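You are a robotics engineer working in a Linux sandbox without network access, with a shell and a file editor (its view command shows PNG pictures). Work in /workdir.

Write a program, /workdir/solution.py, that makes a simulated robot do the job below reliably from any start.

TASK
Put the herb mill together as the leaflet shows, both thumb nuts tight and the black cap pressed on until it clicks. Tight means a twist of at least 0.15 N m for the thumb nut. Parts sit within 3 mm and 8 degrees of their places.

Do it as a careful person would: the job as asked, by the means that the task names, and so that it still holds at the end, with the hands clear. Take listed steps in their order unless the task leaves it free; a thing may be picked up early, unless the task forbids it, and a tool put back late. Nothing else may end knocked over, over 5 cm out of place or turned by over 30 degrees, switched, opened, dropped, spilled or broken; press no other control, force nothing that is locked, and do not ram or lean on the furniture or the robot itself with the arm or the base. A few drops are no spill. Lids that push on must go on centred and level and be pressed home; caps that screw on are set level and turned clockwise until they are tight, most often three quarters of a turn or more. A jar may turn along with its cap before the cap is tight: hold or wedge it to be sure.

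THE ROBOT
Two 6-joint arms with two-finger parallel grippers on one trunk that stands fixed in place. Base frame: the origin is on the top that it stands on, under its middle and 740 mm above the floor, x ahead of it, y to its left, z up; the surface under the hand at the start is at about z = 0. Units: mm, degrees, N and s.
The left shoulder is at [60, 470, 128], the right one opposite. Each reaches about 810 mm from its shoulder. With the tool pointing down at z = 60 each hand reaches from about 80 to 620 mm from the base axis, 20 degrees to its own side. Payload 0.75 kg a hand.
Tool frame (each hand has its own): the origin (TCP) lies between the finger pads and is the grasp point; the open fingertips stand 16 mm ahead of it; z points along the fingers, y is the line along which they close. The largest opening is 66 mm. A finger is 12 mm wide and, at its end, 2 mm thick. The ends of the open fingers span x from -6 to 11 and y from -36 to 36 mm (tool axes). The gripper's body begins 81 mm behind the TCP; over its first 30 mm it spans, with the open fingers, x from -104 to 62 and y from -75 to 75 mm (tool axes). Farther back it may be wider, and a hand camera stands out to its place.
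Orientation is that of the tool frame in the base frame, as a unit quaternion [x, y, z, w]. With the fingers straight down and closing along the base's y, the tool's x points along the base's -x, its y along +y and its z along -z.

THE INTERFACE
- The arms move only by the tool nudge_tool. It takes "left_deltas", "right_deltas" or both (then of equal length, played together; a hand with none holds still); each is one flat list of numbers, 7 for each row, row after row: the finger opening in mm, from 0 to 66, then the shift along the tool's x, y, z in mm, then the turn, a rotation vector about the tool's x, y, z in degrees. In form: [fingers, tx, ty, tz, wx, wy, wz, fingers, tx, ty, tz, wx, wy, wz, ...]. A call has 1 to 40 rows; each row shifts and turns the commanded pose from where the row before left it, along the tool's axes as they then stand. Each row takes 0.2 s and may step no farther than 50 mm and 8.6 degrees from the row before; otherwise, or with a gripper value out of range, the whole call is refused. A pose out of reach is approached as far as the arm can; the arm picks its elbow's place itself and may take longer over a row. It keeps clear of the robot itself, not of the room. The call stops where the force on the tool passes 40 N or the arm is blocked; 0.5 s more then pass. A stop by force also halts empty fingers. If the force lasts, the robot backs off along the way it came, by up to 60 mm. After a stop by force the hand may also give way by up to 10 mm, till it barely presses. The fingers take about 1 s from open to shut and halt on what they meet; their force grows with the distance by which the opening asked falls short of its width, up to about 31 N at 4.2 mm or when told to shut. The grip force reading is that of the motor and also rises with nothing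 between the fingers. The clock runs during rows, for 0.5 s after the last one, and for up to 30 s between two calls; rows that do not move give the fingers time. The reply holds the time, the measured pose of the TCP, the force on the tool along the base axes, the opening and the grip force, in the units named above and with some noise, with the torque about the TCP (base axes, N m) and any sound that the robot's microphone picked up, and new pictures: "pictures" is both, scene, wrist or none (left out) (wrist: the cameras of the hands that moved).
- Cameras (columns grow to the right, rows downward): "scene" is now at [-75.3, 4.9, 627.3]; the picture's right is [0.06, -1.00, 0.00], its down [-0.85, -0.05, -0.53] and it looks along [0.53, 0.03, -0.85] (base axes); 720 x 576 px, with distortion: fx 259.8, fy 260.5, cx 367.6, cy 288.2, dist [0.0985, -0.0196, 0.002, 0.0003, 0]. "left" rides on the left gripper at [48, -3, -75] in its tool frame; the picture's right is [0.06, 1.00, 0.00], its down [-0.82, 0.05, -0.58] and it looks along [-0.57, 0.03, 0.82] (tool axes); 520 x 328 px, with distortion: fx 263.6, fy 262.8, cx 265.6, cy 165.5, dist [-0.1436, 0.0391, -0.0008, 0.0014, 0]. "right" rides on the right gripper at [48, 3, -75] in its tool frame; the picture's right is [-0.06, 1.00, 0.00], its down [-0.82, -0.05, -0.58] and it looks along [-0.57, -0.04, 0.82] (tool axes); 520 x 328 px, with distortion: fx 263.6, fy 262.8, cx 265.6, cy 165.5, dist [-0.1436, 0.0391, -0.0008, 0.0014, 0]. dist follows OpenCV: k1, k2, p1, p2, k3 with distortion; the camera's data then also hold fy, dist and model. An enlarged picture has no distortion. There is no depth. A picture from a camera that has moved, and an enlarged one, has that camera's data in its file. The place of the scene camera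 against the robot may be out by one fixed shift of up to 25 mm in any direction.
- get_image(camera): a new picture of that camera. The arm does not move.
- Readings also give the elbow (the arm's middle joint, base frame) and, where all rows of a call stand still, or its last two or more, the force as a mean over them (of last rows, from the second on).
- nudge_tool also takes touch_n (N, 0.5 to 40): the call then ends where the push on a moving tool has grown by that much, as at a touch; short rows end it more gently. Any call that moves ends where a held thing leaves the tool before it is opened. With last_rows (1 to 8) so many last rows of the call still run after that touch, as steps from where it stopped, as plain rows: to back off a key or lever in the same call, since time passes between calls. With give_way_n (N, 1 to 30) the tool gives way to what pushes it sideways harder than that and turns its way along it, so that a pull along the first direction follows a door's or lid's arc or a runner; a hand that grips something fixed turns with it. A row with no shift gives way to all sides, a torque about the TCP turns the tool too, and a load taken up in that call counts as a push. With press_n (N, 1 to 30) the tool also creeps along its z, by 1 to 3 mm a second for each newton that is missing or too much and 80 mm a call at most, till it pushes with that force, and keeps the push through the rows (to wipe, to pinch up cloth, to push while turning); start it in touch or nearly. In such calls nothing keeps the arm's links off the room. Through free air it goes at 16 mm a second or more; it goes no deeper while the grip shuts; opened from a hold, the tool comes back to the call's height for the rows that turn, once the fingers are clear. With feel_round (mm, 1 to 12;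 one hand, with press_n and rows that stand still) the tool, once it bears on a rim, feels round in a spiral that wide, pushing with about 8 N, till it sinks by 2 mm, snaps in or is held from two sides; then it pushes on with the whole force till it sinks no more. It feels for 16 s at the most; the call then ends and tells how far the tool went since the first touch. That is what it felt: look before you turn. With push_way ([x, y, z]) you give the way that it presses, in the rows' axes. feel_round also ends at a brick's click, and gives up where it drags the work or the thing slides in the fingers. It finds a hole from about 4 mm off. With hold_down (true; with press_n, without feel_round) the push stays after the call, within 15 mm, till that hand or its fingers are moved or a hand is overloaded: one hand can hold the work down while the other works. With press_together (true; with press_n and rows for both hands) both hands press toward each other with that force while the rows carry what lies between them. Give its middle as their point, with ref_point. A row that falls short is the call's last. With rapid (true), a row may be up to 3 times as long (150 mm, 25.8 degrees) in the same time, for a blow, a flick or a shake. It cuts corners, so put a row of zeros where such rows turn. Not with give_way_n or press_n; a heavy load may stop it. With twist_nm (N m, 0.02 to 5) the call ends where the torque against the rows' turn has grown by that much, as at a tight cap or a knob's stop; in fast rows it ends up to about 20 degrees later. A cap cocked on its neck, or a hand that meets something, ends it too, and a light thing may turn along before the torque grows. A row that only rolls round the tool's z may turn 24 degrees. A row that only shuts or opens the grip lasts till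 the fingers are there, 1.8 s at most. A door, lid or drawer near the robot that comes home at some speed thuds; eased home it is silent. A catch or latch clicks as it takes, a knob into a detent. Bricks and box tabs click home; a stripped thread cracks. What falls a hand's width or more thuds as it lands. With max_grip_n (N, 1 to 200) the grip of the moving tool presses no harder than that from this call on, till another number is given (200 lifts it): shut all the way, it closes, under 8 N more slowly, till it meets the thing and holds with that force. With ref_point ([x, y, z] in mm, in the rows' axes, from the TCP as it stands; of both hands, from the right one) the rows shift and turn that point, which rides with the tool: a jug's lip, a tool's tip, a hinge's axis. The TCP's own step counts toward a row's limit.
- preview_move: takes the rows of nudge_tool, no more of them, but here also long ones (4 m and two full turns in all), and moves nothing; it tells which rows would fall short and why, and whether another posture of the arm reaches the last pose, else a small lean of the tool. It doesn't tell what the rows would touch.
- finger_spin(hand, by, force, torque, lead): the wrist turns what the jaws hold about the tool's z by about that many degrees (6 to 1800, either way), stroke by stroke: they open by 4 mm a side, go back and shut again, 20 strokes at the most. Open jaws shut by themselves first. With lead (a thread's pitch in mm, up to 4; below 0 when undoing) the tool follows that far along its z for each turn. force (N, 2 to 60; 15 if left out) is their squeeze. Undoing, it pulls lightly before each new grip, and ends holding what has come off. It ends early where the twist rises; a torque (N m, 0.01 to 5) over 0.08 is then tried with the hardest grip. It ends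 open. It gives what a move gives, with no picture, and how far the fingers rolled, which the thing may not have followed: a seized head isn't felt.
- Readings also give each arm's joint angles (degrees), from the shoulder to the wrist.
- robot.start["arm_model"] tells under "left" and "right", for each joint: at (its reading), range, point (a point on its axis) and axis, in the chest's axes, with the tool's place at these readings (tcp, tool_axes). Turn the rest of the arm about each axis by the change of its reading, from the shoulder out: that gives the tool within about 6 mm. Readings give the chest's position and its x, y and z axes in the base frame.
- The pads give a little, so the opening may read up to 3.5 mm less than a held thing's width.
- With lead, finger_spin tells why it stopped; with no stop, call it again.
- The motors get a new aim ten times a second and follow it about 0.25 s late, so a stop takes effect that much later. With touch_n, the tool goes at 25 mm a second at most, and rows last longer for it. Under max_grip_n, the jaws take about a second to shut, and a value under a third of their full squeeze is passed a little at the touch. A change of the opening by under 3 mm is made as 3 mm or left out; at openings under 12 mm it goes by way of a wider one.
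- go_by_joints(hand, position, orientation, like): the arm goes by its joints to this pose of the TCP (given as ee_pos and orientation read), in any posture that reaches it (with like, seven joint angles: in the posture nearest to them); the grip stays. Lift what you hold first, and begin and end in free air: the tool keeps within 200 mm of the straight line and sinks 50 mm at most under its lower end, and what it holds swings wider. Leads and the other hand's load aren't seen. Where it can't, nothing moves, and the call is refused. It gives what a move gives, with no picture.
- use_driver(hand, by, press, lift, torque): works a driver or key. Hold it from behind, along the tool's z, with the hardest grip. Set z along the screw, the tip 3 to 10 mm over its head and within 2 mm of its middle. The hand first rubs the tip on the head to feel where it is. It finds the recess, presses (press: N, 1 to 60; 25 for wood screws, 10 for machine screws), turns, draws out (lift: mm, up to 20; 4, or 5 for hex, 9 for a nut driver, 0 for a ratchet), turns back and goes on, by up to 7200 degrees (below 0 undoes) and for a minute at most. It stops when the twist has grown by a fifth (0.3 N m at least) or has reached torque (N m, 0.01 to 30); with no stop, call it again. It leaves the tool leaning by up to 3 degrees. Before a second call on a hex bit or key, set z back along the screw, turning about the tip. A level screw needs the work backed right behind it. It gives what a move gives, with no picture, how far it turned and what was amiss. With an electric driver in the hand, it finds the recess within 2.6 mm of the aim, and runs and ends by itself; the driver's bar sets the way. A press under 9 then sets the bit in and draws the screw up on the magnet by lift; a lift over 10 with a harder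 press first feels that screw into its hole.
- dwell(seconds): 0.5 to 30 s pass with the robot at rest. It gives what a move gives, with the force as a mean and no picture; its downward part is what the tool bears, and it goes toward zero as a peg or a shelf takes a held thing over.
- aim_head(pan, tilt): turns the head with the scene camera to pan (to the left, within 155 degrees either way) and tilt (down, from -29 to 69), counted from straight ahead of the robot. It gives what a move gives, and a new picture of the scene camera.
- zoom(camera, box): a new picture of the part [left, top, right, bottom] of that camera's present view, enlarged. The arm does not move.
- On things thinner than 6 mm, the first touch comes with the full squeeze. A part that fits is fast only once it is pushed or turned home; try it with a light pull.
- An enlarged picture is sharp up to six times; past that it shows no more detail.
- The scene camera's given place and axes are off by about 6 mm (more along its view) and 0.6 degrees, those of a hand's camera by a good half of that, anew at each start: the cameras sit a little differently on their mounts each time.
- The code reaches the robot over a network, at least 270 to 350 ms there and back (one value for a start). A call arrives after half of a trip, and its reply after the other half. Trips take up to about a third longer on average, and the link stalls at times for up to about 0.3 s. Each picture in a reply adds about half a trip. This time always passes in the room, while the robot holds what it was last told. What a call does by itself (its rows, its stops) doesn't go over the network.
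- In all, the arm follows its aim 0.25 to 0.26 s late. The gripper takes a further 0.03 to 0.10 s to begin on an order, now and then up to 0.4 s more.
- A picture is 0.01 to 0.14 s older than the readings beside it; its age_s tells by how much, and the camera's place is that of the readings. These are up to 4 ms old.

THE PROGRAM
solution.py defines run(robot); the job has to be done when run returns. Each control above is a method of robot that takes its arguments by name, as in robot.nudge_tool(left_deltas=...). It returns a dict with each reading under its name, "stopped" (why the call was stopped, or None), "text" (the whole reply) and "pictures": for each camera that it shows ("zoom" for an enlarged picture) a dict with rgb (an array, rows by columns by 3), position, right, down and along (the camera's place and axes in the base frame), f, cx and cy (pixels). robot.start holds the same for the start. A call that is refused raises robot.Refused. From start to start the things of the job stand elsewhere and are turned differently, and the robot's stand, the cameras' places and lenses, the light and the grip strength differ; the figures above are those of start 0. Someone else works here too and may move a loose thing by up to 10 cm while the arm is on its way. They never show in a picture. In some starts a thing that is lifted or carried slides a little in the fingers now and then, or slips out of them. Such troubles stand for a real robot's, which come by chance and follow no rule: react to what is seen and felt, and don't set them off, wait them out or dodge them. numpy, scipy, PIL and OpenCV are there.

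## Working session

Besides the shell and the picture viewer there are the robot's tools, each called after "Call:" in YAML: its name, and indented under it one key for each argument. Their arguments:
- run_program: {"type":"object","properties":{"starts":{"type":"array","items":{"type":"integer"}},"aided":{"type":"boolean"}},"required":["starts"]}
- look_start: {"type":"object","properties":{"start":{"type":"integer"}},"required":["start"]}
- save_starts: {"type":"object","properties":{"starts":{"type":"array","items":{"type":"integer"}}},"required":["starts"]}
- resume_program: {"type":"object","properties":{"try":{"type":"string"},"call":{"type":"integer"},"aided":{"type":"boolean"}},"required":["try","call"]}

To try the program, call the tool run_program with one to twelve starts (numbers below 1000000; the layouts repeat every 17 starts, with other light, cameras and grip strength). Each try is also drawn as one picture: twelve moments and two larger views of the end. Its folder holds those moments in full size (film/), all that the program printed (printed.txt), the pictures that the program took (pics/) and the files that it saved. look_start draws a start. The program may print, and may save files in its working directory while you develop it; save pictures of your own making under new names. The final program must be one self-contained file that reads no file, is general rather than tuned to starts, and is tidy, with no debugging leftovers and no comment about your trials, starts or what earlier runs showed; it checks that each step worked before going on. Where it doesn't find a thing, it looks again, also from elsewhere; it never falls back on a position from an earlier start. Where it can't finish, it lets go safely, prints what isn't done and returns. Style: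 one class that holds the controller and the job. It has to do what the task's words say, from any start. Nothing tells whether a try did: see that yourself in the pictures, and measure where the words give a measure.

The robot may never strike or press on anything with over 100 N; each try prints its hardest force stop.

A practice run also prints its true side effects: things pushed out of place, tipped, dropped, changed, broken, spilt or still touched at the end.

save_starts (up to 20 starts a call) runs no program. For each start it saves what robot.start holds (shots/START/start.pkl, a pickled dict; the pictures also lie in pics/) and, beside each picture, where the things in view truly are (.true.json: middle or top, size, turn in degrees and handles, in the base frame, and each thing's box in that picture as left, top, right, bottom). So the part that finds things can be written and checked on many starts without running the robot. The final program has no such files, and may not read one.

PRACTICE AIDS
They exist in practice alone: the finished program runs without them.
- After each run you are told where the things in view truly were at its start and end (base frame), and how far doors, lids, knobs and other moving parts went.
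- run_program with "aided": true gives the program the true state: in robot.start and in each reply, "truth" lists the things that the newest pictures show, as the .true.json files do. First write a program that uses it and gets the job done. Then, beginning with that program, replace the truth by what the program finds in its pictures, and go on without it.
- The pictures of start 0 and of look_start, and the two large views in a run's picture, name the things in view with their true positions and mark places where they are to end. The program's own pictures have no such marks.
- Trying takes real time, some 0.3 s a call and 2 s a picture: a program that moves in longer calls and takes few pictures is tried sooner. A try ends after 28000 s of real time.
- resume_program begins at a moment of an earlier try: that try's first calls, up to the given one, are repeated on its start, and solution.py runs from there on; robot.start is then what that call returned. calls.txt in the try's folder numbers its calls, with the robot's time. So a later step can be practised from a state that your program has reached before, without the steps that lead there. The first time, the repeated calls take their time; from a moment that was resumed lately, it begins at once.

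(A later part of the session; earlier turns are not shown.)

```bash
cd /workdir/dev; cat src/30_vision.py src/40_arm.py; cat debug.py x9.py
```

```text
# ----------------------------------------------------------------- vision

def new_view(rgb, pose, f, c, dist=None):
    """A picture with its lens; the tone is a log colour that edges are sought in."""
    return Record(rgb=rgb, tone=np.log(cv2.GaussianBlur(rgb.astype(np.float32), (0, 0), 0.9) + 25), pose=pose,
                  size=np.array(rgb.shape[1::-1]), f=np.array(f), c=np.array(c), dist=dist,
                  maps={}, screens=[], depth=None)


def make_view(picture):
    u, _, v = np.linalg.svd(np.array([picture["right"], picture["down"], picture["along"]], float).T)
    return new_view(picture["rgb"], frame(picture["position"], u @ v), [picture["f"], picture.get("fy", picture["f"])],
                    [picture["cx"], picture["cy"]], picture.get("dist"))


def mosaic(tiles, f):
    """Overlapping enlargements from one place as a single view with the focal length f."""
    low = np.min([-tile.c / tile.f for tile in tiles], 0) * f
    size = (np.max([(tile.size - tile.c) / tile.f for tile in tiles], 0) * f - low).astype(int).tolist()
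    rgb, weight = np.zeros((size[1], size[0], 3), np.float32), np.zeros(size[::-1], np.float32)
    for tile in tiles:
        scale = f / tile.f
        warp = np.c_[np.diag(scale), -low - scale * tile.c]
        smooth = cv2.GaussianBlur(tile.rgb.astype(np.float32), (0, 0), 0.35 / scale[0])
        piece = cv2.warpAffine(smooth, warp, size, borderMode=cv2.BORDER_REPLICATE)
        inner = np.minimum.outer(*[np.minimum(np.arange(n), np.arange(n)[::-1]) for n in tile.size[::-1]])
        share = cv2.warpAffine(inner.astype(np.float32) ** 2, warp, size) + 1e-4
        both = (share > 1) & (weight > 1)
        if both.any():
            piece *= np.median(rgb[both] + 1, 0) / np.median(piece[both] + 1, 0)
        weight += share
        rgb += (piece - rgb) * (share / weight)[..., None]
    view = new_view(np.clip(rgb, 0, 255).astype(np.uint8), tiles[0].pose, [f, f], -low)
    view.screens = tiles[0].screens
    return view


def project(view, points):
    """Pixels of points that are given in the camera's frame."""
    flat = points[..., :2] / np.maximum(points[..., 2:], 1)
    if view.dist is not None:
        k1, k2, p1, p2 = view.dist[:4]
        x, y = flat[..., 0], flat[..., 1]
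        r = np.minimum(x * x + y * y, 2.5)
        scale = 1 + k1 * r + k2 * r * r
        flat = np.stack([x * scale + 2 * p1 * x * y + p2 * (r + 2 * x * x),
                         y * scale + p1 * (r + 2 * y * y) + 2 * p2 * x * y], -1)
    return flat * view.f + view.c


def edges_toward(camera, shape, pose):
    """The indices of the edge points that are on the solid's silhouette or on a crease facing the camera."""
    rays = carry(inverse(pose), camera[:3, 3]) - shape.points
    left, right = np.sum(rays * shape.left, 1) > 0, np.sum(rays * shape.right, 1) > 0
    return np.flatnonzero((left != right) | (shape.crease & left))


def unhidden(camera, shape, pose, seen, others=()):
    for other, place in [*others, (shape, pose)]:
        back = inverse(place)
        seen = seen[~hidden(other, carry(back, camera[:3, 3]), carry(back @ pose, shape.points[seen]))]
    return seen


def outline(view, camera, shape, pose, others=()):
    """The indices of the edge points that the picture shows past the other solids."""
    seen = edges_toward(camera, shape, pose)
    points = carry(inverse(camera) @ pose, shape.points[seen])
    pixels = project(view, points)
    inside = (points[:, 2] > 15) & np.all((pixels > 3) & (pixels < view.size - 4), 1)
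    return unhidden(camera, shape, pose, seen[inside], others)


def edge_pixels(view, relative, shape, seen):
    """Pixels of edge points, the edges' normals there and the length that each stands for."""
    pixels = project(view, carry(relative, shape.points[seen]))
    along = project(view, carry(relative, shape.points[seen] + 0.5 * shape.along[seen])) - pixels
    return pixels, unit(along)[:, ::-1] * [-1, 1], 2 * norm(along) * shape.length[seen]


def edge_strength(gradient, grain=0.012):
    return np.clip((gradient - grain) / (4.2 * grain), 0, 1)


def edge_maps(view, slack):
    """For eight directions, how strong an edge lies within the slack of each pixel."""
    if slack not in view.maps:
        gx, gy = (cv2.Sobel(view.tone, cv2.CV_32F, *way) / 8 for way in ((1, 0), (0, 1)))
        xx, xy, yy = (gx * gx).sum(2), (gx * gy).sum(2), (gy * gy).sum(2)
        angle = 0.5 * np.arctan2(2 * xy, xx - yy)
        gradient = np.sqrt(xx + yy)
        grain = max(0.012, float(np.percentile(gradient[::3, ::3], 60)))
        strength = edge_strength(gradient, grain) * np.hypot(xx - yy, 2 * xy) / (xx + yy + 1e-9)
        disc = cv2.getStructuringElement(cv2.MORPH_ELLIPSE, (2 * slack + 1,) * 2)
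        maps = [cv2.GaussianBlur(cv2.dilate(strength * np.cos(angle - np.float32(k * np.pi / 8)) ** 8, disc),
                                 (0, 0), 0.5 + slack / 2) for k in range(8)]
        view.maps[slack] = np.array([maps[k] - 0.35 * maps[(k + 4) % 8] for k in range(8)], np.float16)
    return view.maps[slack]


def sweep(view, camera, shape, pose, shifts, slack, others=(), count=90):
    """How well the edges of a solid fit the picture at each of its shifts."""
    relative = inverse(camera) @ pose
    seen = edges_toward(camera, shape, pose)
    total = np.cumsum(edge_pixels(view, relative, shape, seen)[2])
    seen = seen[np.searchsorted(total, (np.arange(2 * count) * 0.618034 % 1) * total[-1])]
    seen = unhidden(camera, shape, pose, seen, others)[:count]
    if len(seen) < 14:
        return np.zeros(len(shifts))
    normals = edge_pixels(view, relative, shape, seen)[1]
    ways = np.round(np.arctan2(normals[:, 1], normals[:, 0]) * 8 / np.pi).astype(int) % 8
    points = carry(relative, shape.points[seen]).astype(np.float32)
    moves = (shifts @ camera[:3, :3]).astype(np.float32)
    maps, scores, alive = edge_maps(view, slack), np.zeros(len(shifts)), np.arange(len(shifts))
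    for stage in (slice(0, 13), slice(13, count)):
        moved = points[stage] + moves[alive, None]
        pixels = np.round(project(view, moved)).astype(int)
        u, v = (np.clip(pixels[..., k], 0, view.size[k] - 1) for k in (0, 1))
        shown = (u == pixels[..., 0]) & (v == pixels[..., 1])
        if view.depth is not None:
            shown &= moved[..., 2] < view.depth[v, u]
        scores[alive] += np.where(shown, maps[ways[stage], v, u], 0.1).sum(1) / len(seen)
        alive = np.argsort(-scores)[:max(40, len(shifts) // 12)]
    return scores


def grid(reach, step, axes=np.eye(3)[:2]):
    """A square of shifts in the plane of two axes."""
    steps = np.arange(-reach, reach + step / 2, step)
    return (steps[:, None, None] * axes[0] + steps[:, None] * axes[1]).reshape(-1, 3)


def match(view, relative, shape, seen, reach):
    """For each edge point the nearby edge in the picture; and the share that lies right on one."""
    pixels, normals, lengths = edge_pixels(view, relative, shape, seen)
    steps = np.arange(-np.ceil(2 * reach) - 2, np.ceil(2 * reach) + 3)
    profile = 0
    for aside in (-1.5, 0, 1.5):
        at = (pixels + aside * normals[:, ::-1] * [1, -1])[:, None] + steps[:, None] * normals[:, None]
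        profile = profile + cv2.remap(view.tone, at.astype(np.float32), None, cv2.INTER_LINEAR,
                                      borderMode=cv2.BORDER_REPLICATE) / 3
    gradient = norm(profile[:, 2:] - profile[:, :-2]) / 2
    before, here, after = gradient[:, :-2], gradient[:, 1:-1], gradient[:, 2:]
    offsets = steps[2:-2] + np.clip((before - after) / np.minimum(2 * (before - 2 * here + after), -1e-9), -0.5, 0.5)
    strength = edge_strength(here) * (here > before) * (here >= after)
    likely = strength * np.exp(-0.5 * (offsets / reach) ** 2)
    best = (np.arange(len(seen)), likely.argmax(1))
    weights = np.minimum(lengths, 6) / 6
    support = np.max(strength * (np.abs(offsets) < 1.5), 1)
    return Record(pixels=pixels + normals * offsets[best][:, None], normals=normals, weights=likely[best] * weights,
                  quality=np.sum(weights * support) / max(weights.sum(), 1e-9))


def fit(scene, spread, reaches=(8, 6, 4, 3, 2, 1.5, 1.5)):
    """Fit parameters, expected within the spread of zero, to the edges in the pictures.

    scene(parameters) lists (view, camera, shape, pose, solids in the way).
    """
    spread = np.array(spread, float)
    x, hessian = np.zeros(len(spread)), np.diag(spread ** -2)

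    def misses(values):
        return np.concatenate([
            np.sum((project(view, carry(inverse(camera) @ pose, shape.points[points])) - m.pixels) * m.normals, 1)
            for (view, camera, shape, pose, _), points, m in zip(scene(values), seen, found) if m])

    for stage, reach in enumerate(reaches):
        items = scene(x)
        if stage % 3 == 0:
            seen = [outline(*item) for item in items]
        found = [match(view, inverse(camera) @ pose, shape, points, reach) if len(points) > 3 else None
                 for (view, camera, shape, pose, _), points in zip(items, seen)]
        if not any(found):
            break
        miss, trust = misses(x), np.concatenate([m.weights for m in found if m])
        slopes = np.stack([(misses(x + 0.01 * way) - miss) / 0.01 for way in np.eye(len(x))], 1)
        step = np.zeros(len(x))
        for _ in range(4):
            weights = trust / (1 + ((miss + slopes @ step) / (0.4 * reach)) ** 2) / 4
            hessian = slopes.T @ (slopes * weights[:, None]) + np.diag(spread ** -2)
            step = -np.linalg.solve(hessian, slopes.T @ (weights * miss) + x / spread ** 2)
        x = x + step
    return Record(x=x, quality=[m.quality if m else 0.0 for m in found], covariance=np.linalg.inv(hessian))


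def resect(view, camera, shape, reach, others=(), spread=(20, 4)):
    """Find a camera's pose from a solid at the origin, which may appear off by reach (mm)."""
    middle = shape.points.mean(0)
    way = unit(middle - camera[:3, 3])
    pixel = norm(middle - camera[:3, 3]) / view.f[0]
    best = (-1, camera)
    if reach > 8 * pixel:
        shifts = grid(reach, 3 * pixel, unit(np.cross(way, camera[:3, :2].T)))
        for roll, nearer in product((-5, 0, 5) if reach > 20 else (0,), (-15, 0, 15) if reach > 20 else (0,)):
            trial = shifted(camera, np.r_[way * nearer, way * roll])
            scores = sweep(view, trial, shape, HOME, shifts, 3, others, 150)
            best = max(best, (scores.max(), frame(-shifts[scores.argmax()]) @ trial), key=lambda b: b[0])
    result = fit(lambda x: [(view, shifted(best[1], x), shape, HOME, others)], np.repeat(spread, 3),
                 (10, 8, 6, 5, 4, 3, 2, 1.5, 1.5))
    return Record(pose=shifted(best[1], result.x), quality=result.quality[0], covariance=result.covariance)


def cover(view, points, spacing):
    """Note in the view's depth map that the points, this far apart on a surface, hide what is behind them."""
    points = carry(inverse(view.pose), points)
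    points = points[np.argsort(-points[:, 2])[:np.sum(points[:, 2] > 15)]]
    depth = np.full(view.size[::-1], np.inf, np.float32)
    for pixel, z in zip(np.clip(project(view, points), -1e4, 1e4).round().astype(int).tolist(), points[:, 2].tolist()):
        cv2.circle(depth, pixel, int(0.7 * spacing * view.f[0] / z) + 2, z - 6, -1)
    view.depth = depth if view.depth is None else np.minimum(view.depth, depth)


def refine(view, kind, pose, others, spread=(6, 6, 0.6, 0.3, 0.3, 6), reaches=(7, 5, 4, 3, 2, 1.5), pivot=None):
    """Fit the pose of a thing, and tell how well and with what share of its edges it shows.

    The spread is that of shifts along and turns about the axes of the pivot.
    """
    shape = SHAPES[kind]
    if pivot is None:
        pivot, spread = frame(pose[:3, 3]), np.r_[spread[:5], spread[5] if period(kind, pose) else 0.01]
    relative = inverse(pivot) @ pose
    result = fit(lambda x: [(view, view.pose, shape, pivot @ shifted(HOME, x) @ relative, others)], spread, reaches)
    pose = pivot @ shifted(HOME, result.x) @ relative
    whole = unhidden(view.pose, shape, pose, edges_toward(view.pose, shape, pose))
    share = shape.length[outline(view, view.pose, shape, pose, others)].sum() / shape.length[whole].sum()
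    return Record(kind=kind, pose=pose, quality=result.quality[0], share=share, covariance=result.covariance)


def candidates(view, kind, low, high, poses, count):
    """The places between two corners on the table at which the part fits the view best."""
    cell = norm(view.pose[:3, 3] - np.r_[(low + high) / 2, 0]) / 4.5
    counts = np.ceil((high - low) / cell).astype(int)
    half = (high - low) / counts / 2
    step = 2.6 * 4.5 * cell / view.f[0]
    shifts = grid(half.max(), step)
    shifts = shifts[np.all(np.abs(shifts[:, :2]) < half + step / 2, 1)]
    found = []
    for index, stance in product(np.ndindex(*counts), poses):
        pose = frame(np.r_[low + (2 * np.array(index) + 1) * half, 0]) @ stance
        scores = sweep(view, view.pose, SHAPES[kind], pose, shifts, 2)
        for _ in range(3):
            best = shifts[scores.argmax()]
            found.append((scores.max(), frame(best) @ pose))
            scores[norm(shifts - best) < 15] = -1
    kept = []
    for _, pose in sorted(found, key=lambda entry: -entry[0]):
        if len(kept) < count and sum(norm(pose[:3, 3] - other[:3, 3]) < 15 for other in kept) < min(len(poses), 2):
            kept.append(pose)
    return kept


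def polish(view, kind, pose, reach, turns=0.0, others=(), plane=None):
    """The pose, slid and turned in a plane (the table's, if none is given), that fits the view best."""
    if plane is None:
        plane, turns = frame(carry(pose, CLOUDS[kind].mean(0))), turns * bool(period(kind, pose))
    distance = norm(view.pose[:3, 3] - plane[:3, 3])
    if view.f[0] > 2.2 * distance:
        view = mosaic([view], 1.7 * distance)
    step = 1.5 * distance / view.f[0]
    angle = max(np.degrees(1.5 * step / norm(carry(inverse(plane) @ pose, CLOUDS[kind])[:, :2]).max()), 2)
    shifts, best = grid(reach, step, plane[:3, :2].T), (-1, pose)
    for k in range(-round(turns / angle), round(turns / angle) + 1):
        trial = plane @ upright([0, 0, 0], k * angle) @ inverse(plane) @ pose
        scores = sweep(view, view.pose, SHAPES[kind], trial, shifts, 1, others, 150)
        best = max(best, (scores.max(), frame(shifts[scores.argmax()]) @ trial), key=lambda entry: entry[0])
    return Record(score=best[0], pose=best[1])

# --------------------------------------------------------------- the arms

SIDES = {"left": 1, "right": -1}
SHOULDER = np.array([60.0, 470.0, 128.0])
UPPER_ARM, FOREARM, HAND = np.array([59.55, 300.0]), 300.0, 199.7
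LINKS = np.array([(0, 0, 0), (59.55, 0, 300), (200, 0, 0), (100, 0, 0), (104.7, 0, 0), (95, 0, 0)])
FLANGE = np.array([[0.0, 0, 1], [0, 1, 0], [-1, 0, 0]])
JOINT_LOW = np.array([-62, -90, 22, -100, 15, -168])
JOINT_HIGH = np.array([76, 64, 170, 100, 116, 168])
STIFFNESS = np.array([43, 265, 227, 78, 37, 10.4])      # N m per radian


def chain(side, q):
    """The tool's pose in the base frame, with each joint's place and axis."""
    sign = SIDES[side]
    axes, place, points, ways = np.eye(3), SHOULDER * [1, sign, 1], [], []
    for way, angle, link in zip(([0, 0, -sign], [0, 1, 0], [0, 1, 0], [-sign, 0, 0], [0, 1, 0], [-sign, 0, 0]),
                                q - [0, 0, 90, 0, 0, 0], LINKS):
        points.append(place)
        ways.append(axes @ way)
        axes = axes @ turn(np.multiply(way, angle))
        place = place + axes @ link
    return Record(pose=frame(place, axes @ FLANGE), points=np.array(points), axes=np.array(ways))


def joints_for(side, poses):
    """The joint angles that give a pose in the base frame (or each of many), or that come nearest to it."""
    sign, upper = SIDES[side], norm(UPPER_ARM)
    x, y, z = np.moveaxis(poses[..., :3, 3] - HAND * poses[..., :3, 2] - SHOULDER * [1, sign, 1], -1, 0)
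    out = np.hypot(x, y)
    span = np.hypot(out, z)
    rise = np.arctan2(z, out) + np.arccos(np.clip((upper ** 2 + span ** 2 - FOREARM ** 2) / (2 * upper * span), -1, 1))
    shoulder = np.radians(heading(UPPER_ARM)) - rise
    yaw, pitch = np.arctan2(y, x), np.arctan2(upper * np.sin(rise) - z, out - upper * np.cos(rise))
    ahead, left, up = np.moveaxis(poses[..., :3, :3] @ FLANGE.T, (-2, -1), (0, 1))
    ahead, left = np.cos(yaw) * ahead + np.sin(yaw) * left, np.cos(yaw) * left - np.sin(yaw) * ahead
    ahead, up = np.cos(pitch) * ahead - np.sin(pitch) * up, np.cos(pitch) * up + np.sin(pitch) * ahead
    return np.degrees(np.stack([-sign * yaw, shoulder, pitch - shoulder + np.pi / 2, -sign * np.arctan2(left[0], -up[0]),
                                np.arccos(np.clip(ahead[0], -1, 1)), -sign * np.arctan2(ahead[1], ahead[2])], -1))


def strain(q):
    """How awkward a posture is: it grows as joints near their limits, and is infinite beyond them."""
    room = np.minimum(q - JOINT_LOW, JOINT_HIGH - q)
    return np.where(room > 0, [3, 1, 5, 1, 3, 2] * np.exp(-np.abs(room) / [3, 8, 14, 25, 9, 9]), np.inf).sum(-1)


def within_limits(q):
    return bool(strain(q) < np.inf)


def jacobian(side, q, point=(0, 0, 0)):
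    """How a point of the tool shifts (mm) and turns (degrees) for a degree of each joint."""
    arm = chain(side, q)
    return np.r_[np.radians(np.cross(arm.axes, carry(arm.pose, point) - arm.points)).T, arm.axes.T]


def gravity(side, q):
    """The torque (N m) that the arm's weight puts on each joint."""
    arm = chain(side, q)
    p = arm.points
    centres = [0.25 * p[1] + 0.75 * p[2], (p[2] + p[3]) / 2, (p[3] + p[4]) / 2, (p[4] + p[5]) / 2,
               carry(arm.pose, [-8, 0, -95])]
    torque = np.zeros(6)
    for link, (mass, centre) in enumerate(zip((0.8, 0.32, 0.41, 0.12, 0.75), centres), 2):
        torque[:link] += mass * 9.81e-3 * np.sum(arm.axes * np.cross(UP, centre - p), 1)[:link]
    return torque


def trunk_cloud():
    """Points on the camera mast and on the feet of the arms."""
    mast = lathe([(48, 0), (48, 60), (40, 60), (40, 620)], sides=16)
    feet = [lathe([(112, 0), (112, 15), (75, 15), (75, 150), (0, 170)], SHOULDER[:2] * [1, sign], 24)
            for sign in (1, -1)]
    return surface(solid([mast, *feet], 1000), 12)


TRUNK = trunk_cloud()


# ---------------------------------------------------------------- the job

# ---- development only
import pickle, time, traceback, json, os
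from PIL import Image
np.set_printoptions(precision=2, suppress=True, linewidth=200)
LOG = None
def log(*a):
    global LOG
    if LOG is None: LOG = open('log.txt', 'a')
    LOG.write(' '.join(map(str, a)) + '\n'); LOG.flush()
def draw(view, items, scale=1):
    im = cv2.resize(view.rgb, None, fx=scale, fy=scale, interpolation=cv2.INTER_CUBIC)
    for k, (cam, s, T, others) in enumerate(items):
        i = outline(view, cam, s, T, others)
        for u, v in (project(view, carry(inverse(cam) @ T, s.points[i])) + .5) * scale - .5:
            im[int(round(v)), int(round(u))] = [(255, 0, 255), (0, 255, 255), (255, 255, 0)][k % 3]
    return im
class Debug(MillAssembler):
    n = 0; lastview = None; snapped = False
    def call(self, control, **k):
        r = super().call(control, **k); self.n += 1
        if 'truth' in r: self.state['truth'] = r['truth']
        odd = [l for l in r['text'].split('\n') if not l.startswith(('clock', 'left_', 'right_', 'chest', 'head pan', 'left joints', 'right joints')) and not (l.startswith('stops so far'))]
        if control not in ('zoom', 'get_image', 'aim_head') and odd: log('  #%d' % self.n, control, ' | '.join(odd)[:400])
        return r
    def look(self, *a, **k):
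        v = super().look(*a, **k); v.n = self.n; return v
    def show(self, tag, view, items):
        Image.fromarray(draw(view, items)).save(f'o{view.n:04d}_{tag}.jpg', quality=88)
    def keep(self, name, **k):
        pickle.dump(k, open(name + '.pkl', 'wb'))
def slim(v):
    return {k: x for k, x in vars(v).items() if k not in ('tone', 'maps', 'screens', 'depth')}
def fat(d):
    v = Record(**d); v.tone = np.log(cv2.GaussianBlur(v.rgb.astype(np.float32), (0, 0), 0.9) + 25); v.maps = {}; v.screens = []; v.depth = None; return v
KINDS = {'mill box': 'box', 'burr spindle': 'spindle', 'burr ring': 'ring', 'mill hopper': 'hopper', 'hopper lid': 'lid', 'setting collar': 'collar',
         'crank handle': 'crank', 'thumb nut': 'nut', 'spindle cap': 'cap', 'spindle rest': 'rest', 'leaflet': 'leaflet'}
def mill_xy(base):
    p = inverse(base)[:2, 3]
    return np.array(min([(350, 30), (350, 80), (300, 30), (300, 80), (200, 80), (200, 30), (250, 30), (250, 80)], key=lambda c: norm(p - c)), float)
def true_things(truth, base):
    out = {}; c = mill_xy(base)
    for t in (truth['things'] if isinstance(truth, dict) else truth):
        kind = KINDS.get(t['name'])
        if not kind: continue
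        yaw = t['yaw'] + {'box': 90, 'leaflet': 90}.get(kind, 0)
        pose = upright([t['centre'][0] - c[0], t['centre'][1] - c[1], t['foot_top_z'][0]], yaw)
        if kind == 'crank': pose = pose @ frame([-29.5, 0, 0])
        name = {'nut': 'first nut', 'rest': 'spindle rest'}.get(kind, kind); name = name if name not in out else {'nut': 'second nut'}.get(kind, kind + '2')
        out[name] = Record(kind=kind, pose=pose, tilt=t.get('tilt'))
    return out
def brief(T): return '%s t%.1f y%.1f' % (np.array2string(T[:3, 3], precision=1), slant(T), heading(T[:3, 0]))
import sys
_refine, _resect, M = refine, resect, [None]
def _tag():
    f = sys._getframe(2)
    return (f.f_back or f if f.f_code.co_name[0] == '<' else f).f_code.co_name
def refine(view, kind, pose, others, *a, **k):
    f = _refine(view, kind, pose, others, *a, **k); tag = _tag(); m = M[0]
    if m and hasattr(view, 'n') and tag not in ('search', 'recognise', 'find_leaflet') and tag[0] != '<':
        m.show(tag, view, [(view.pose, SHAPES[kind], f.pose, others)])
        T = true_things(m.state.get('truth') or [], m.base); T = [t for t in T.values() if t.kind == kind]
        t = min(T, key=lambda t: norm(t.pose[:3, 3] - f.pose[:3, 3])) if T else None
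        log(' #%d' % m.n, tag, kind, 'q %.2f/%.2f' % (f.quality, f.share), brief(f.pose), '| true %s t%s y%.0f' % (t.pose[:3, 3].round(), t.tilt, heading(t.pose[:3, 0])) if t else '')
    return f
def resect(view, camera, shape, reach, others=(), *a, **k):
    f = _resect(view, camera, shape, reach, others, *a, **k); tag = _tag(); m = M[0]
    if m and tag == 'orient':
        m.show(tag, view, [(f.pose, shape, HOME, others)]); log(' #%d' % m.n, tag, 'q %.2f' % f.quality, difference(f.pose, view.pose))
    return f
def _truth(self, *names):
    T = true_things(self.state.get('truth') or [], self.base)
    log('   truth', {k: '%s yaw %.0f tilt %s' % (t.pose[:3, 3], heading(t.pose[:3, 0]), t.tilt) for k, t in T.items() if k in names})
def _state(self, arm, tag=''):
    s = self.state; p = arm.side + '_'; f = lambda a: np.array2string(np.asarray(a, float), precision=1)
    log(' #%d' % self.n, tag, 't%.0f' % s['clock'], brief(self.load(arm)) if arm.held else 'tool ' + f(self.tool(arm)[:3, 3]), 'F', f(s[p + 'contact_force']), 'Mz %.2f' % s[p + 'ft_torque'][2], 'w', self.width(arm), 'lag', f(joints_for(arm.side, arm.aim) - arm.q))
    self.save(str(self.n), True)
def _save(self, tag, quiet=False):
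    d = {k: v for k, v in vars(self).items() if k not in ('robot', 'state', 'lenses', 'nudge', 'assemble')}; d['lenses'] = {k: Record(f=v.f, c=v.c, size=v.size, dist=v.dist, pose=v.pose) for k, v in self.lenses.items()}
    os.makedirs('st', exist_ok=True); pickle.dump(d, open('st/%s.pkl' % tag, 'wb'))
    if not quiet: log('=== checkpoint', tag, 'call', self.n, 'clock', self.state['clock'], 'cpu %.0f' % time.process_time())
def restore(cls, robot, *paths):
    import glob
    def far(p):
        d = pickle.load(open(p, 'rb'))
        return sum(norm(chain(a.side, a.q).pose[:3, 3] - robot.start[a.side + '_ee_pos']) for a in d['arms'])
    path = min((f for p in paths for f in glob.glob('/workdir/runs/' + p + '.pkl')), key=far)[14:-4]; log('restored', path)
    m = cls.__new__(cls); vars(m).update(pickle.load(open('/workdir/runs/' + path + '.pkl', 'rb'))); m.robot = robot; m.state = robot.start; M[0] = m; return m
Debug.truth, Debug.tell, Debug.save = _truth, _state, _save
def _traced(name):
    def f(self, arm, *a, **k):
        r = getattr(MillAssembler, name)(self, arm, *a, **k)
        if hasattr(self, 'lenses'): self.tell(arm, name)
        return r
    setattr(Debug, name, f)
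for _n in ('bring', 'settle', 'bear', 'let_go', 'descend'): _traced(_n)
def _grasp(self, name, plan):
    log('PLAN', name, plan.arm.side, 'cost %.1f' % plan.cost, 'lean %.0f' % (180 - slant(plan.grasp.pose)), 'to', plan.seat.pose[:3, 3].round(), 'w', plan.grasp.width, [self.joints(plan.arm, T @ plan.grasp.pose).round() for T in (self.things[name].pose, plan.seat.pose)])
    MillAssembler.grasp(self, name, plan)
Debug.grasp = _grasp
def _init(self, robot): MillAssembler.__init__(self, robot); M[0] = self
Debug.__init__ = _init
def prepare(robot):
    m = Debug(robot); m.find_mill(); m.survey(); log('missing', m.missing(), {k: round(float(t.quality), 2) for k, t in m.things.items() if k != 'mill'})
    for arm in m.arms: m.calibrate(arm); log(arm.side, arm.errors); m.park(arm)
    m.find_all(); log('missing', m.missing()); m.ready = True; m.save('ready'); return m
_print = print
def print(*a, **k):
    if M[0]: log('PRINT', *a)
    _print(*a, **k)
def _fit_part(self, name, again):
    if name == 'spindle' and not again: log('missing', self.missing(), [a.errors for a in self.arms]); self.ready = True; self.save('ready')
    try: MillAssembler.fit_part(self, name, again)
    except (ValueError, LookupError): log(traceback.format_exc()); raise
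    self.save(name.replace(' ', '_'))
def _search(self, coarse, fine, *a):
    before = set(self.things); MillAssembler.search(self, coarse, fine, *a); T = true_things(self.state.get('truth') or [], self.base)
    if 'ready' in vars(self):
        for k in set(self.things) - before:
            f = self.things[k]; t = min([t for t in T.values() if t.kind == f.kind], key=lambda t: norm(t.pose[:3, 3] - f.pose[:3, 3]), default=None)
            log(' #%d FOUND' % self.n, k, 'by hand' if fine.screens else 'by head', 'q %.2f/%.2f' % (f.quality, f.share), brief(f.pose), '| true %s t%s y%.0f' % (t.pose[:3, 3].round(), t.tilt, heading(t.pose[:3, 0])) if t else '')
            fine.n = self.n; self.show('found_' + f.kind, fine, [(fine.pose, SHAPES[f.kind], f.pose, fine.screens)])
Debug.search = _search
def _take_stock(self, name):
    self.save('trouble%d' % self.n); MillAssembler.take_stock(self, name)
    log('STOCK', {k: brief(self.things[k].pose) for k in self.loose()}, 'missing', self.missing()); self.save('stock%d' % self.n)
Debug.fit_part, Debug.take_stock = _fit_part, _take_stock
def go(m, names=None):
    try:
        if names is not None: m.assemble = lambda: [m.persist('fit the ' + n, partial(m.fit_part, n)) for n in names if n not in m.fitted]
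        m.work(); m.look(None); log('END', [(t['name'], t['centre'], t['yaw'], t.get('tilt')) for t in (lambda t: t['things'] if isinstance(t, dict) else t)(m.state.get('truth') or [])])
    except Exception: log(traceback.format_exc()); print('EXC')
def _follow(self, arm, path, push=None, **k):
    MillAssembler.follow(self, arm, path, push, **k)
    if push is not None and push[0]: log(' #%d' % self.n, 'push %.1f' % push[0], 'tip', carry(self.tool(arm), UP * 16).round(1), 'F', self.state[arm.side + '_contact_force'], 'q', arm.q.round())
Debug.follow = _follow
def run(robot): go(Debug(robot))
```

```bash
cd /workdir/dev; cat src/70_handling.py
```

```text
    # ----------------------------------------------------------- planning

    def strains(self, arm, tools):
        """The arm's strain at each of many poses of the tool; infinite where the hand would meet the table."""
        lowest = (tools[..., 2, :3] @ hand_hull(0).corners.T).min(-1) + tools[..., 2, 3]
        return np.where(lowest > 0.5, strain(self.joints(arm, tools)), np.inf)

    def awkwardness(self, arm, tools, opening, room):
        """How strained and cramped the arm is at the tool's poses and on its way back from the first of them.

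        It is infinite where the arm cannot be there.
        """
        tools = np.array([*tools, *[tools[0] @ frame(UP * -back) for back in (20, 45)]])
        postures = self.joints(arm, tools)
        worst = strain(postures).max()
        if worst == np.inf or np.abs(postures - postures[0]).max() > 100 or any(
                self.clearance(arm, q, room, opening) < 0.5 for q in postures):
            return np.inf
        gap = min(hull_gap(hand_hull(round(opening + 2)), raised(tool, 7), room.cloud) for tool in tools)
        return worst + 0.3 * max(0, 8 - gap)

    def misgiving(self, name, arm, tool):
        """A cost for holding the hand much as it was held in earlier attempts at this part."""
        return 2 * sum(tried.name == name and tried.side == arm.side and tried.way @ tool[:3, 2] > 0.94
                       for tried in self.tried)

    def holds(self, name, seats, choices):
        """The hands and grasps that can have a part at one of the seats, each with its best seat; the best first.

        A seat has the part's pose there, the poses that it passes on its way in, and a cost.
        """
        room, found = self.surroundings([name]), []
        poses, costs = np.array([(seat.pose, *seat.passes) for seat in seats]), np.array([seat.cost for seat in seats])
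        for arm, grasp in product(self.arms, choices if seats else ()):
            tools, best = poses @ grasp.pose, Record(cost=np.inf)
            bounds = 2 * self.strains(arm, tools).max(1) + costs + grasp.cost
            for k in np.argsort(bounds):
                if bounds[k] >= best.cost:
                    break
                cost = (2 * self.awkwardness(arm, tools[k], grasp.opening, room) + costs[k] + grasp.cost
                        + self.misgiving(name, arm, tools[k, 0]))
                if cost < best.cost:
                    best = Record(arm=arm, grasp=grasp, seat=seats[k], cost=cost)
            if best.cost < np.inf:
                found.append(best)
        return sorted(found, key=lambda hold: hold.cost)

    def best_hold(self, name, holds, pose, room):
        """The best of the holds that also suits the part in this pose, or in one just like it; or None."""
        if not holds:
            return None
        starts, best = pose @ twins(KIND[name]), Record(cost=np.inf)
        tools = starts @ np.array([[hold.grasp.pose] for hold in holds])
        bounds = np.where([[hold.arm is self.arms[0]] for hold in holds], *[self.strains(arm, tools) for arm in self.arms])
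        bounds += [[hold.cost] for hold in holds]
        for k in np.argsort(bounds, None):
            if bounds.flat[k] >= best.cost:
                break
            hold, start = holds[k // len(starts)], starts[k % len(starts)]
            cost = hold.cost + self.awkwardness(hold.arm, [start @ hold.grasp.pose], hold.grasp.opening, room)
            if cost < best.cost:
                best = Record(arm=hold.arm, grasp=hold.grasp, start=start, seat=hold.seat, cost=cost)
        return best if best.cost < np.inf else None

    def seats(self, name):
        """The poses that a part may have in its place, each with those that it passes on the way."""
        kind = KIND[name]
        height, gates = SEATS[kind]
        taken = [self.things[other].pose[1, 3] for other in self.fitted if KIND[other] == "nut"]
        places = [y for y in (STUD_Y, -STUD_Y) if y not in taken] if kind == "nut" else [0]
        swing = {"nut": STROKE / 2, "crank": 33}.get(kind, 0)
        yaws = {"hopper": (90, -90), "crank": (-90,)}.get(kind, range(0, 360, 15))
        return [seat_at(upright([0, y, height], yaw), upright([0, y, self.over(name)], yaw),
                        *[upright([0, y, height], yaw + way * swing) for way in (1, -1) if swing])
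                for y, yaw in product(places, yaws)]

    @staticmethod
    def over(name):
        """The height at which a part is brought over its place."""
        height, gates = SEATS[KIND[name]]
        return max(height + gates[0], SPINDLE_TOP * (name == "hopper")) + 14

    def free_spots(self, name):
        """Places on the table with room for a part, the handiest for both arms first."""
        room, radius = self.surroundings([name]), norm(CLOUDS[KIND[name]][:, :2]).max()
        low = cKDTree(room.cloud[room.cloud[:, 2] < 130, :2])
        spots = carry(self.base, [(x, y, 0) for x in range(140, 531, 30) for y in range(-390, 391, 30)])
        gaps = low.query(spots[:, :2])[0] - radius
        reach = np.max([norm(spots - carry(self.base, SHOULDER * [1, sign, 0])) for sign in (1, -1)], 0)
        return [spots[k] for k in np.argsort(reach - 2 * np.minimum(gaps, 45)) if gaps[k] > 18]

    def stops(self, name, holds, stance):
        """Seats on the table, in the stance and well spread, from which one of the holds can take a part up."""
        room, found, used = self.surroundings([name]), [], []
        for spot in self.free_spots(name):
            if len(used) == 16 or any(norm(spot - other) < 15 + 7 * len(used) for other in used):
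                continue
            poses = [upright(spot, yaw) @ stance for yaw in range(0, 360 if period(KIND[name], stance) else 1, 30)]
            plans = [plan for plan in (self.best_hold(name, holds, pose, room) for pose in poses) if plan]
            found += [seat_at(twin, cost=plan.cost + slant(stance) / 10)
                      for plan in plans for twin in plan.start @ twins(KIND[name])]
            if plans:
                used.append(spot)
        return found

    def plan_relay(self, name, holds):
        """The best way to put a part down anew, so that one of the holds can follow at once or after more such moves."""
        kind, start = KIND[name], self.things[name].pose
        fallen = slant(start) > 20 or kind == "spindle"
        for _ in range(4 if fallen else 2):
            stops = [stop for stance in resting(kind, start) for stop in self.stops(name, holds, stance)]
            holds = self.holds(name, stops, grasps(kind, fallen))
            plan = self.best_hold(name, holds, start, self.surroundings([name]))
            if plan:
                return plan
        raise Stuck(f"no hand can bring the {name} to its place")

    # ---------------------------------------------------- taking and putting

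    def inspect(self, arm, name, reach):
        """Measure the pose of a part that stands before the hand."""
        thing = self.things[name]
        view = self.look(arm, carry(thing.pose, CLOUDS[thing.kind]), reach + 5)
        others = self.in_the_way(view, thing.pose[:3, 3], [name])
        found = refine(view, thing.kind, polish(view, thing.kind, thing.pose, reach, reach, others).pose, others,
                       (3, 3, 2, 0.6, 0.6, 3), (9, 7, 5, 4, 3, 2, 1.5))
        if found.quality < LIKENESS[thing.kind] - 0.2:
            self.vacant.append(self.things.pop(name).pose[:3, 3])
            raise Trouble(f"the {name} is not where it was")
        error = thing.pose[2, 3] - found.pose[2, 3]     # the part's height is known better than the hand's
        thing.pose, arm.local = raised(found.pose, error), raised(arm.local, error)

    def approach(self, name, plan):
        """Bring the open fingers round a part with the planned hand and grasp."""
        arm, grasp, thing = plan.arm, plan.grasp, self.things[name]
        self.park(self.other(arm))
        self.set_fingers(arm, grasp.opening)
        self.travel(arm, thing.pose @ grasp.pose @ frame(UP * -45))
        self.inspect(arm, name, 14)
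        self.slide(arm, thing.pose @ grasp.pose @ frame(UP * -18))
        self.inspect(arm, name, 4)
        self.slide(arm, thing.pose @ grasp.pose, 4)
        self.settle(arm, thing.pose @ grasp.pose, UP * 12, 1.0, 1.0)

    def grasp(self, name, plan):
        arm, grasp, thing = plan.arm, plan.grasp, self.things[name]
        self.approach(name, plan)
        self.set_fingers(arm, 0)
        if not -4.5 < self.width(arm) - grasp.width < 2:
            self.let_go(arm, grasp.opening)
            raise Trouble(f"the fingers missed the {name}")
        in_hand = inverse(self.tool(arm)) @ thing.pose
        in_hand[1, 3] -= carry(in_hand @ grasp.pose, UP * 12)[1]
        arm.held = Record(name=name, kind=thing.kind, pose=in_hand, grasp=grasp, origin=thing.pose)
        del self.things[name]

    def lift(self, arm):
        """Raise the held part; it is first drawn off the spindle, out of the slot or from under the mill's plate."""
        pose, tool, rise = self.load(arm), self.tool(arm), 25
        if arm.held.kind == "box" and in_slot(pose, -10):
            self.bring(arm, frame(AHEAD * (slot(-12) - pose)[0, 3]) @ pose, free=False)
        elif norm(pose[:2, 3]) < 10 and pose[2, 3] > 40:
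            rise = max(rise, self.over(arm.held.name) - pose[2, 3])
        elif carry(pose, CLOUDS[arm.held.kind])[:, 2].min() < 12:
            room = self.surroundings()

            def space(shift):
                return min(self.clearance(arm, self.joints(arm, frame(shift + UP * h) @ tool), room) for h in (12, 25, 45))

            if space(0) < 5:
                aside = max((turn(UP * way) @ AHEAD * 20 for way in range(0, 360, 30)),
                            key=lambda shift: space(shift) + space(shift / 2))
                self.slide(arm, raised(tool, 4), 2, free=False)
                self.slide(arm, frame(aside + UP * 5) @ tool, 4, free=False)
        self.slide(arm, raised(self.tool(arm), rise), 4, free=False)

    def load(self, arm):
        """The pose of the part in the hand."""
        return self.tool(arm) @ arm.held.pose

    def regard(self, arm):
        """Measure how the part lies in the fingers."""
        held, tool, pose = arm.held, self.tool(arm), self.load(arm)
        view = self.look(arm, carry(pose, CLOUDS[held.kind]), 7)
        grip = tool @ frame(UP * 12, turn([90, 0, 0]))
        others = view.screens + ([(self.assembly(), HOME)] if norm(pose[:2, 3]) < 110 else [])
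        found = refine(view, held.kind, pose, others, (1.5, 1.5, 0.5, 0.5, 0.5, 1), (14, 9, 7, 5, 3, 2, 1.5), grip)
        for plane, reach, turns in [(grip, 5, 14)] + [(pose, 2, 32)] * (held.kind in ("crank", "hopper")):
            moved = refine(view, held.kind, polish(view, held.kind, pose, reach, turns, others, plane).pose, others,
                           (2, 2, 0.5, 1, 1, 4), (9, 7, 5, 3, 2, 1.5), plane)
            if moved.quality > found.quality + 0.04:
                found = moved
        if found.quality < LIKENESS[held.kind] - 0.25:
            raise Trouble(f"the {held.name} does not show in the fingers")
        held.pose = inverse(tool) @ found.pose

    def bring(self, arm, pose, step=4.0, **options):
        self.slide(arm, pose @ inverse(arm.held.pose), step, **options)

    def let_go(self, arm, opening):
        """Open the fingers and draw the hand back; what it held stays where it is."""
        if arm.held:
            self.things[arm.held.name] = Record(kind=arm.held.kind, pose=self.load(arm))
        arm.held = None
        self.set_fingers(arm, opening)
        self.slide(arm, self.tool(arm) @ frame(UP * -45), 5, free=False)

    def put_down(self, arm, pose):
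        """Set the held part down on the table."""
        name = arm.held.name
        self.travel(arm, raised(pose, 25) @ inverse(arm.held.pose))
        with suppress(Trouble):
            self.regard(arm)
        self.bring(arm, raised(pose, -3), 3, free=False)
        self.let_go(arm, arm.held.grasp.opening)
        self.things[name].pose = frame((self.things[name].pose - pose)[:3, 3] * [1, 1, 0]) @ pose
        self.inspect(arm, name, 8)

    def take(self, name, plan):
        self.things[name].pose = plan.start
        self.grasp(name, plan)
        self.lift(plan.arm)
        self.regard(plan.arm)

    def fetch(self, name, seats, choices):
        """Take up a part so that it can go to one of the seats, passing it on by the table if need be."""
        endings = self.holds(name, seats, choices)
        for _ in range(5):
            plan = self.best_hold(name, endings, self.things[name].pose, self.surroundings([name]))
            if plan:
                self.take(name, plan)
                self.tried.append(Record(name=name, side=plan.arm.side, way=(plan.seat.pose @ plan.grasp.pose)[:3, 2]))
                return plan
            plan = self.plan_relay(name, endings)
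            self.take(name, plan)
            self.put_down(plan.arm, plan.seat.pose)
        raise Stuck(f"no hand can bring the {name} to its place")

    # ------------------------------------------------------- at the mill

    def assembly(self):
        return merged([(SHAPES[self.things[name].kind], self.things[name].pose) for name in ["mill", *self.fitted]])

    def orient(self, arm, *points):
        """Take a picture of the mill and of the points, and correct the arm's idea of its place from it."""
        points = [block(-54, 54, -76, 76, 67, 67).reshape(-1, 3), UP[None] * 175, *points]
        solids = [(SHAPES[self.things[name].kind], self.things[name].pose) for name in self.loose()
                  if norm(self.things[name].pose[:2, 3]) < 110]
        if arm and arm.held:
            points.append(carry(self.load(arm), CLOUDS[arm.held.kind]))
            solids.append((SHAPES[arm.held.kind], self.load(arm)))
        view = self.look(arm, np.concatenate(points), 4)
        found = resect(view, view.pose, self.assembly(), 4, view.screens + solids, (2, 0.5))
        if found.quality > 0.5:
            if arm:
                arm.local = found.pose @ inverse(view.pose) @ arm.local
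                view.screens = [(view.screens[0][0], self.tool(arm))]
            view.pose = found.pose
        return view

    def height(self, arm, seat):
        """How far the held part is above the seat."""
        return self.load(arm)[2, 3] - seat[2, 3]

    def bear(self, arm, force, path=(), **options):
        """Have the robot press straight down with the force, while the arm follows the path."""
        aims = [q + joints_for(arm.side, arm.aim) - arm.q for q in path]
        self.play(arm, aims, 4, press_n=force, push_way=(-arm.aim[2, :3]).tolist(), **options)
        self.take_up_aim(arm)

    def wiggle(self, arm, seat, angle):
        """Turn the held part to and fro about its axis while it bears down, and end at the seat's heading."""
        level = raised(seat, self.height(arm, seat))
        poses = [self.tool(arm)] + [level @ upright([0, 0, 0], way * angle) @ inverse(arm.held.pose)
                                    for way in (0, 1, 0, -1, 0)]
        self.bear(arm, 3, [q for a, b in zip(poses, poses[1:]) for q in self.line(arm, a, b, 1.5)])

    def sinking(self, arm):
        """How the held part moves for a degree of the shoulder."""
        return self.base[:3, :3] @ jacobian(arm.side, arm.q + arm.errors[3:9], arm.held.pose[:3, 3])[:3, 1]

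    def line_up(self, arm, pose):
        """Hold the part just clear of the pose, where the shoulder alone can lower it there."""
        way = self.sinking(arm)
        over = frame(4 * way / way[2]) @ pose
        self.bring(arm, over, free=False)
        self.orient(arm)
        self.regard(arm)
        self.settle(arm, over @ inverse(arm.held.pose), arm.held.pose[:3, 3], 0.5, 1.5)

    def descend(self, arm, height, force):
        """Lower the held part with the shoulder alone, so that the other joints stay put, and press on."""
        shoulder, aim = np.eye(6)[1], joints_for(arm.side, arm.aim)
        end = arm.q + shoulder * (height - self.load(arm)[2, 3]) / self.sinking(arm)[2]
        step = shoulder * (end + self.lag(arm, end, shoulder) - aim)
        aims = [aim + step * k / 6 for k in range(1, 7)]
        if self.play(arm, aims + [aims[-1], aims[-1] + self.give(arm, UP * -force)]):
            self.take_up_aim(arm)

    def enter(self, arm, seat, gate, tactics):
        """Lower the held part past the height above its seat at which it has to find a hole or a pin.

        Where it stays on the rim, the tactics are tried in turn: to feel round, or to wiggle by an angle.
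        """
        for _ in range(4):
            self.line_up(arm, raised(seat, gate))
            self.descend(arm, seat[2, 3] + gate - 2.5, 3)
            for tactic in tactics:
                if self.height(arm, seat) < gate - 2.5:
                    return
                if tactic == "feel":
                    self.bear(arm, 4, feel_round=3)
                else:
                    self.wiggle(arm, seat, tactic)
            if self.height(arm, seat) < gate - 2.5:
                return
        raise Trouble(f"the {arm.held.name} does not find its way onto the mill")

    def confirm(self, arm, name, seat):
        """Look at a part that was let go of, and count it as fitted if it sits in its place."""
        view, thing = self.orient(arm, carry(seat, CLOUDS[KIND[name]])), self.things[name]
        others = view.screens + [(self.assembly(), HOME)]
        sags = (0, 4, 8) if name == "crank" else (0,)      # the crank hangs in its play until the cap is on
        found = max((refine(view, thing.kind, seat @ frame(axes=turn([0, sag, 0])), others, (0.6, 0.6, 3, 3, 3, 3),
                            (12, 9, 7, 5, 4, 3, 2, 1.5)) for sag in sags), key=lambda trial: trial.quality)
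        thing.pose = found.pose
        miss = difference(found.pose, seat)
        if found.quality < 0.5 or norm(miss[:3]) > 2.5 + max(sags) / 6 or norm(miss[3:]) > 5 + max(sags):
            raise Trouble(f"the {name} does not sit in its place")
        thing.pose = found.pose if name == "crank" else seat
        self.fitted.append(name)

    def carry_over(self, name, choices):
        """Take a part and hold it over its place."""
        plan = self.fetch(name, self.seats(name), choices)
        arm, seat = plan.arm, plan.seat.pose
        self.travel(arm, raised(seat, self.over(name) - seat[2, 3]) @ inverse(arm.held.pose))
        self.orient(arm)
        return arm, seat

    def set_on(self, name):
        """Bring a part over the mill and lower it onto its seat."""
        arm, seat = self.carry_over(name, grasps(KIND[name]))
        gates = SEATS[KIND[name]][1]
        for gate in gates:
            last = {"hopper": ("feel", 2.5), "crank": (15, 33)}.get(name) if gate == gates[-1] else None
            self.enter(arm, seat, gate, last or ("feel",))
        self.bring(arm, raised(seat, -1), 3, push=UP * -4)
        for angle in {"hopper": (2.5, 2.5), "crank": (15, 33, 33)}.get(name, (8, 8)):
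            if self.height(arm, seat) > 2.3:
                self.wiggle(arm, seat, angle)
        self.follow(arm, [arm.q], free=False)
        if name == "crank" and self.height(arm, seat) > 5:      # the other parts slide home by their weight
            raise Trouble("the crank sticks on the spindle")
        self.let_go(arm, arm.held.grasp.opening)
        self.confirm(arm, name, seat)
```

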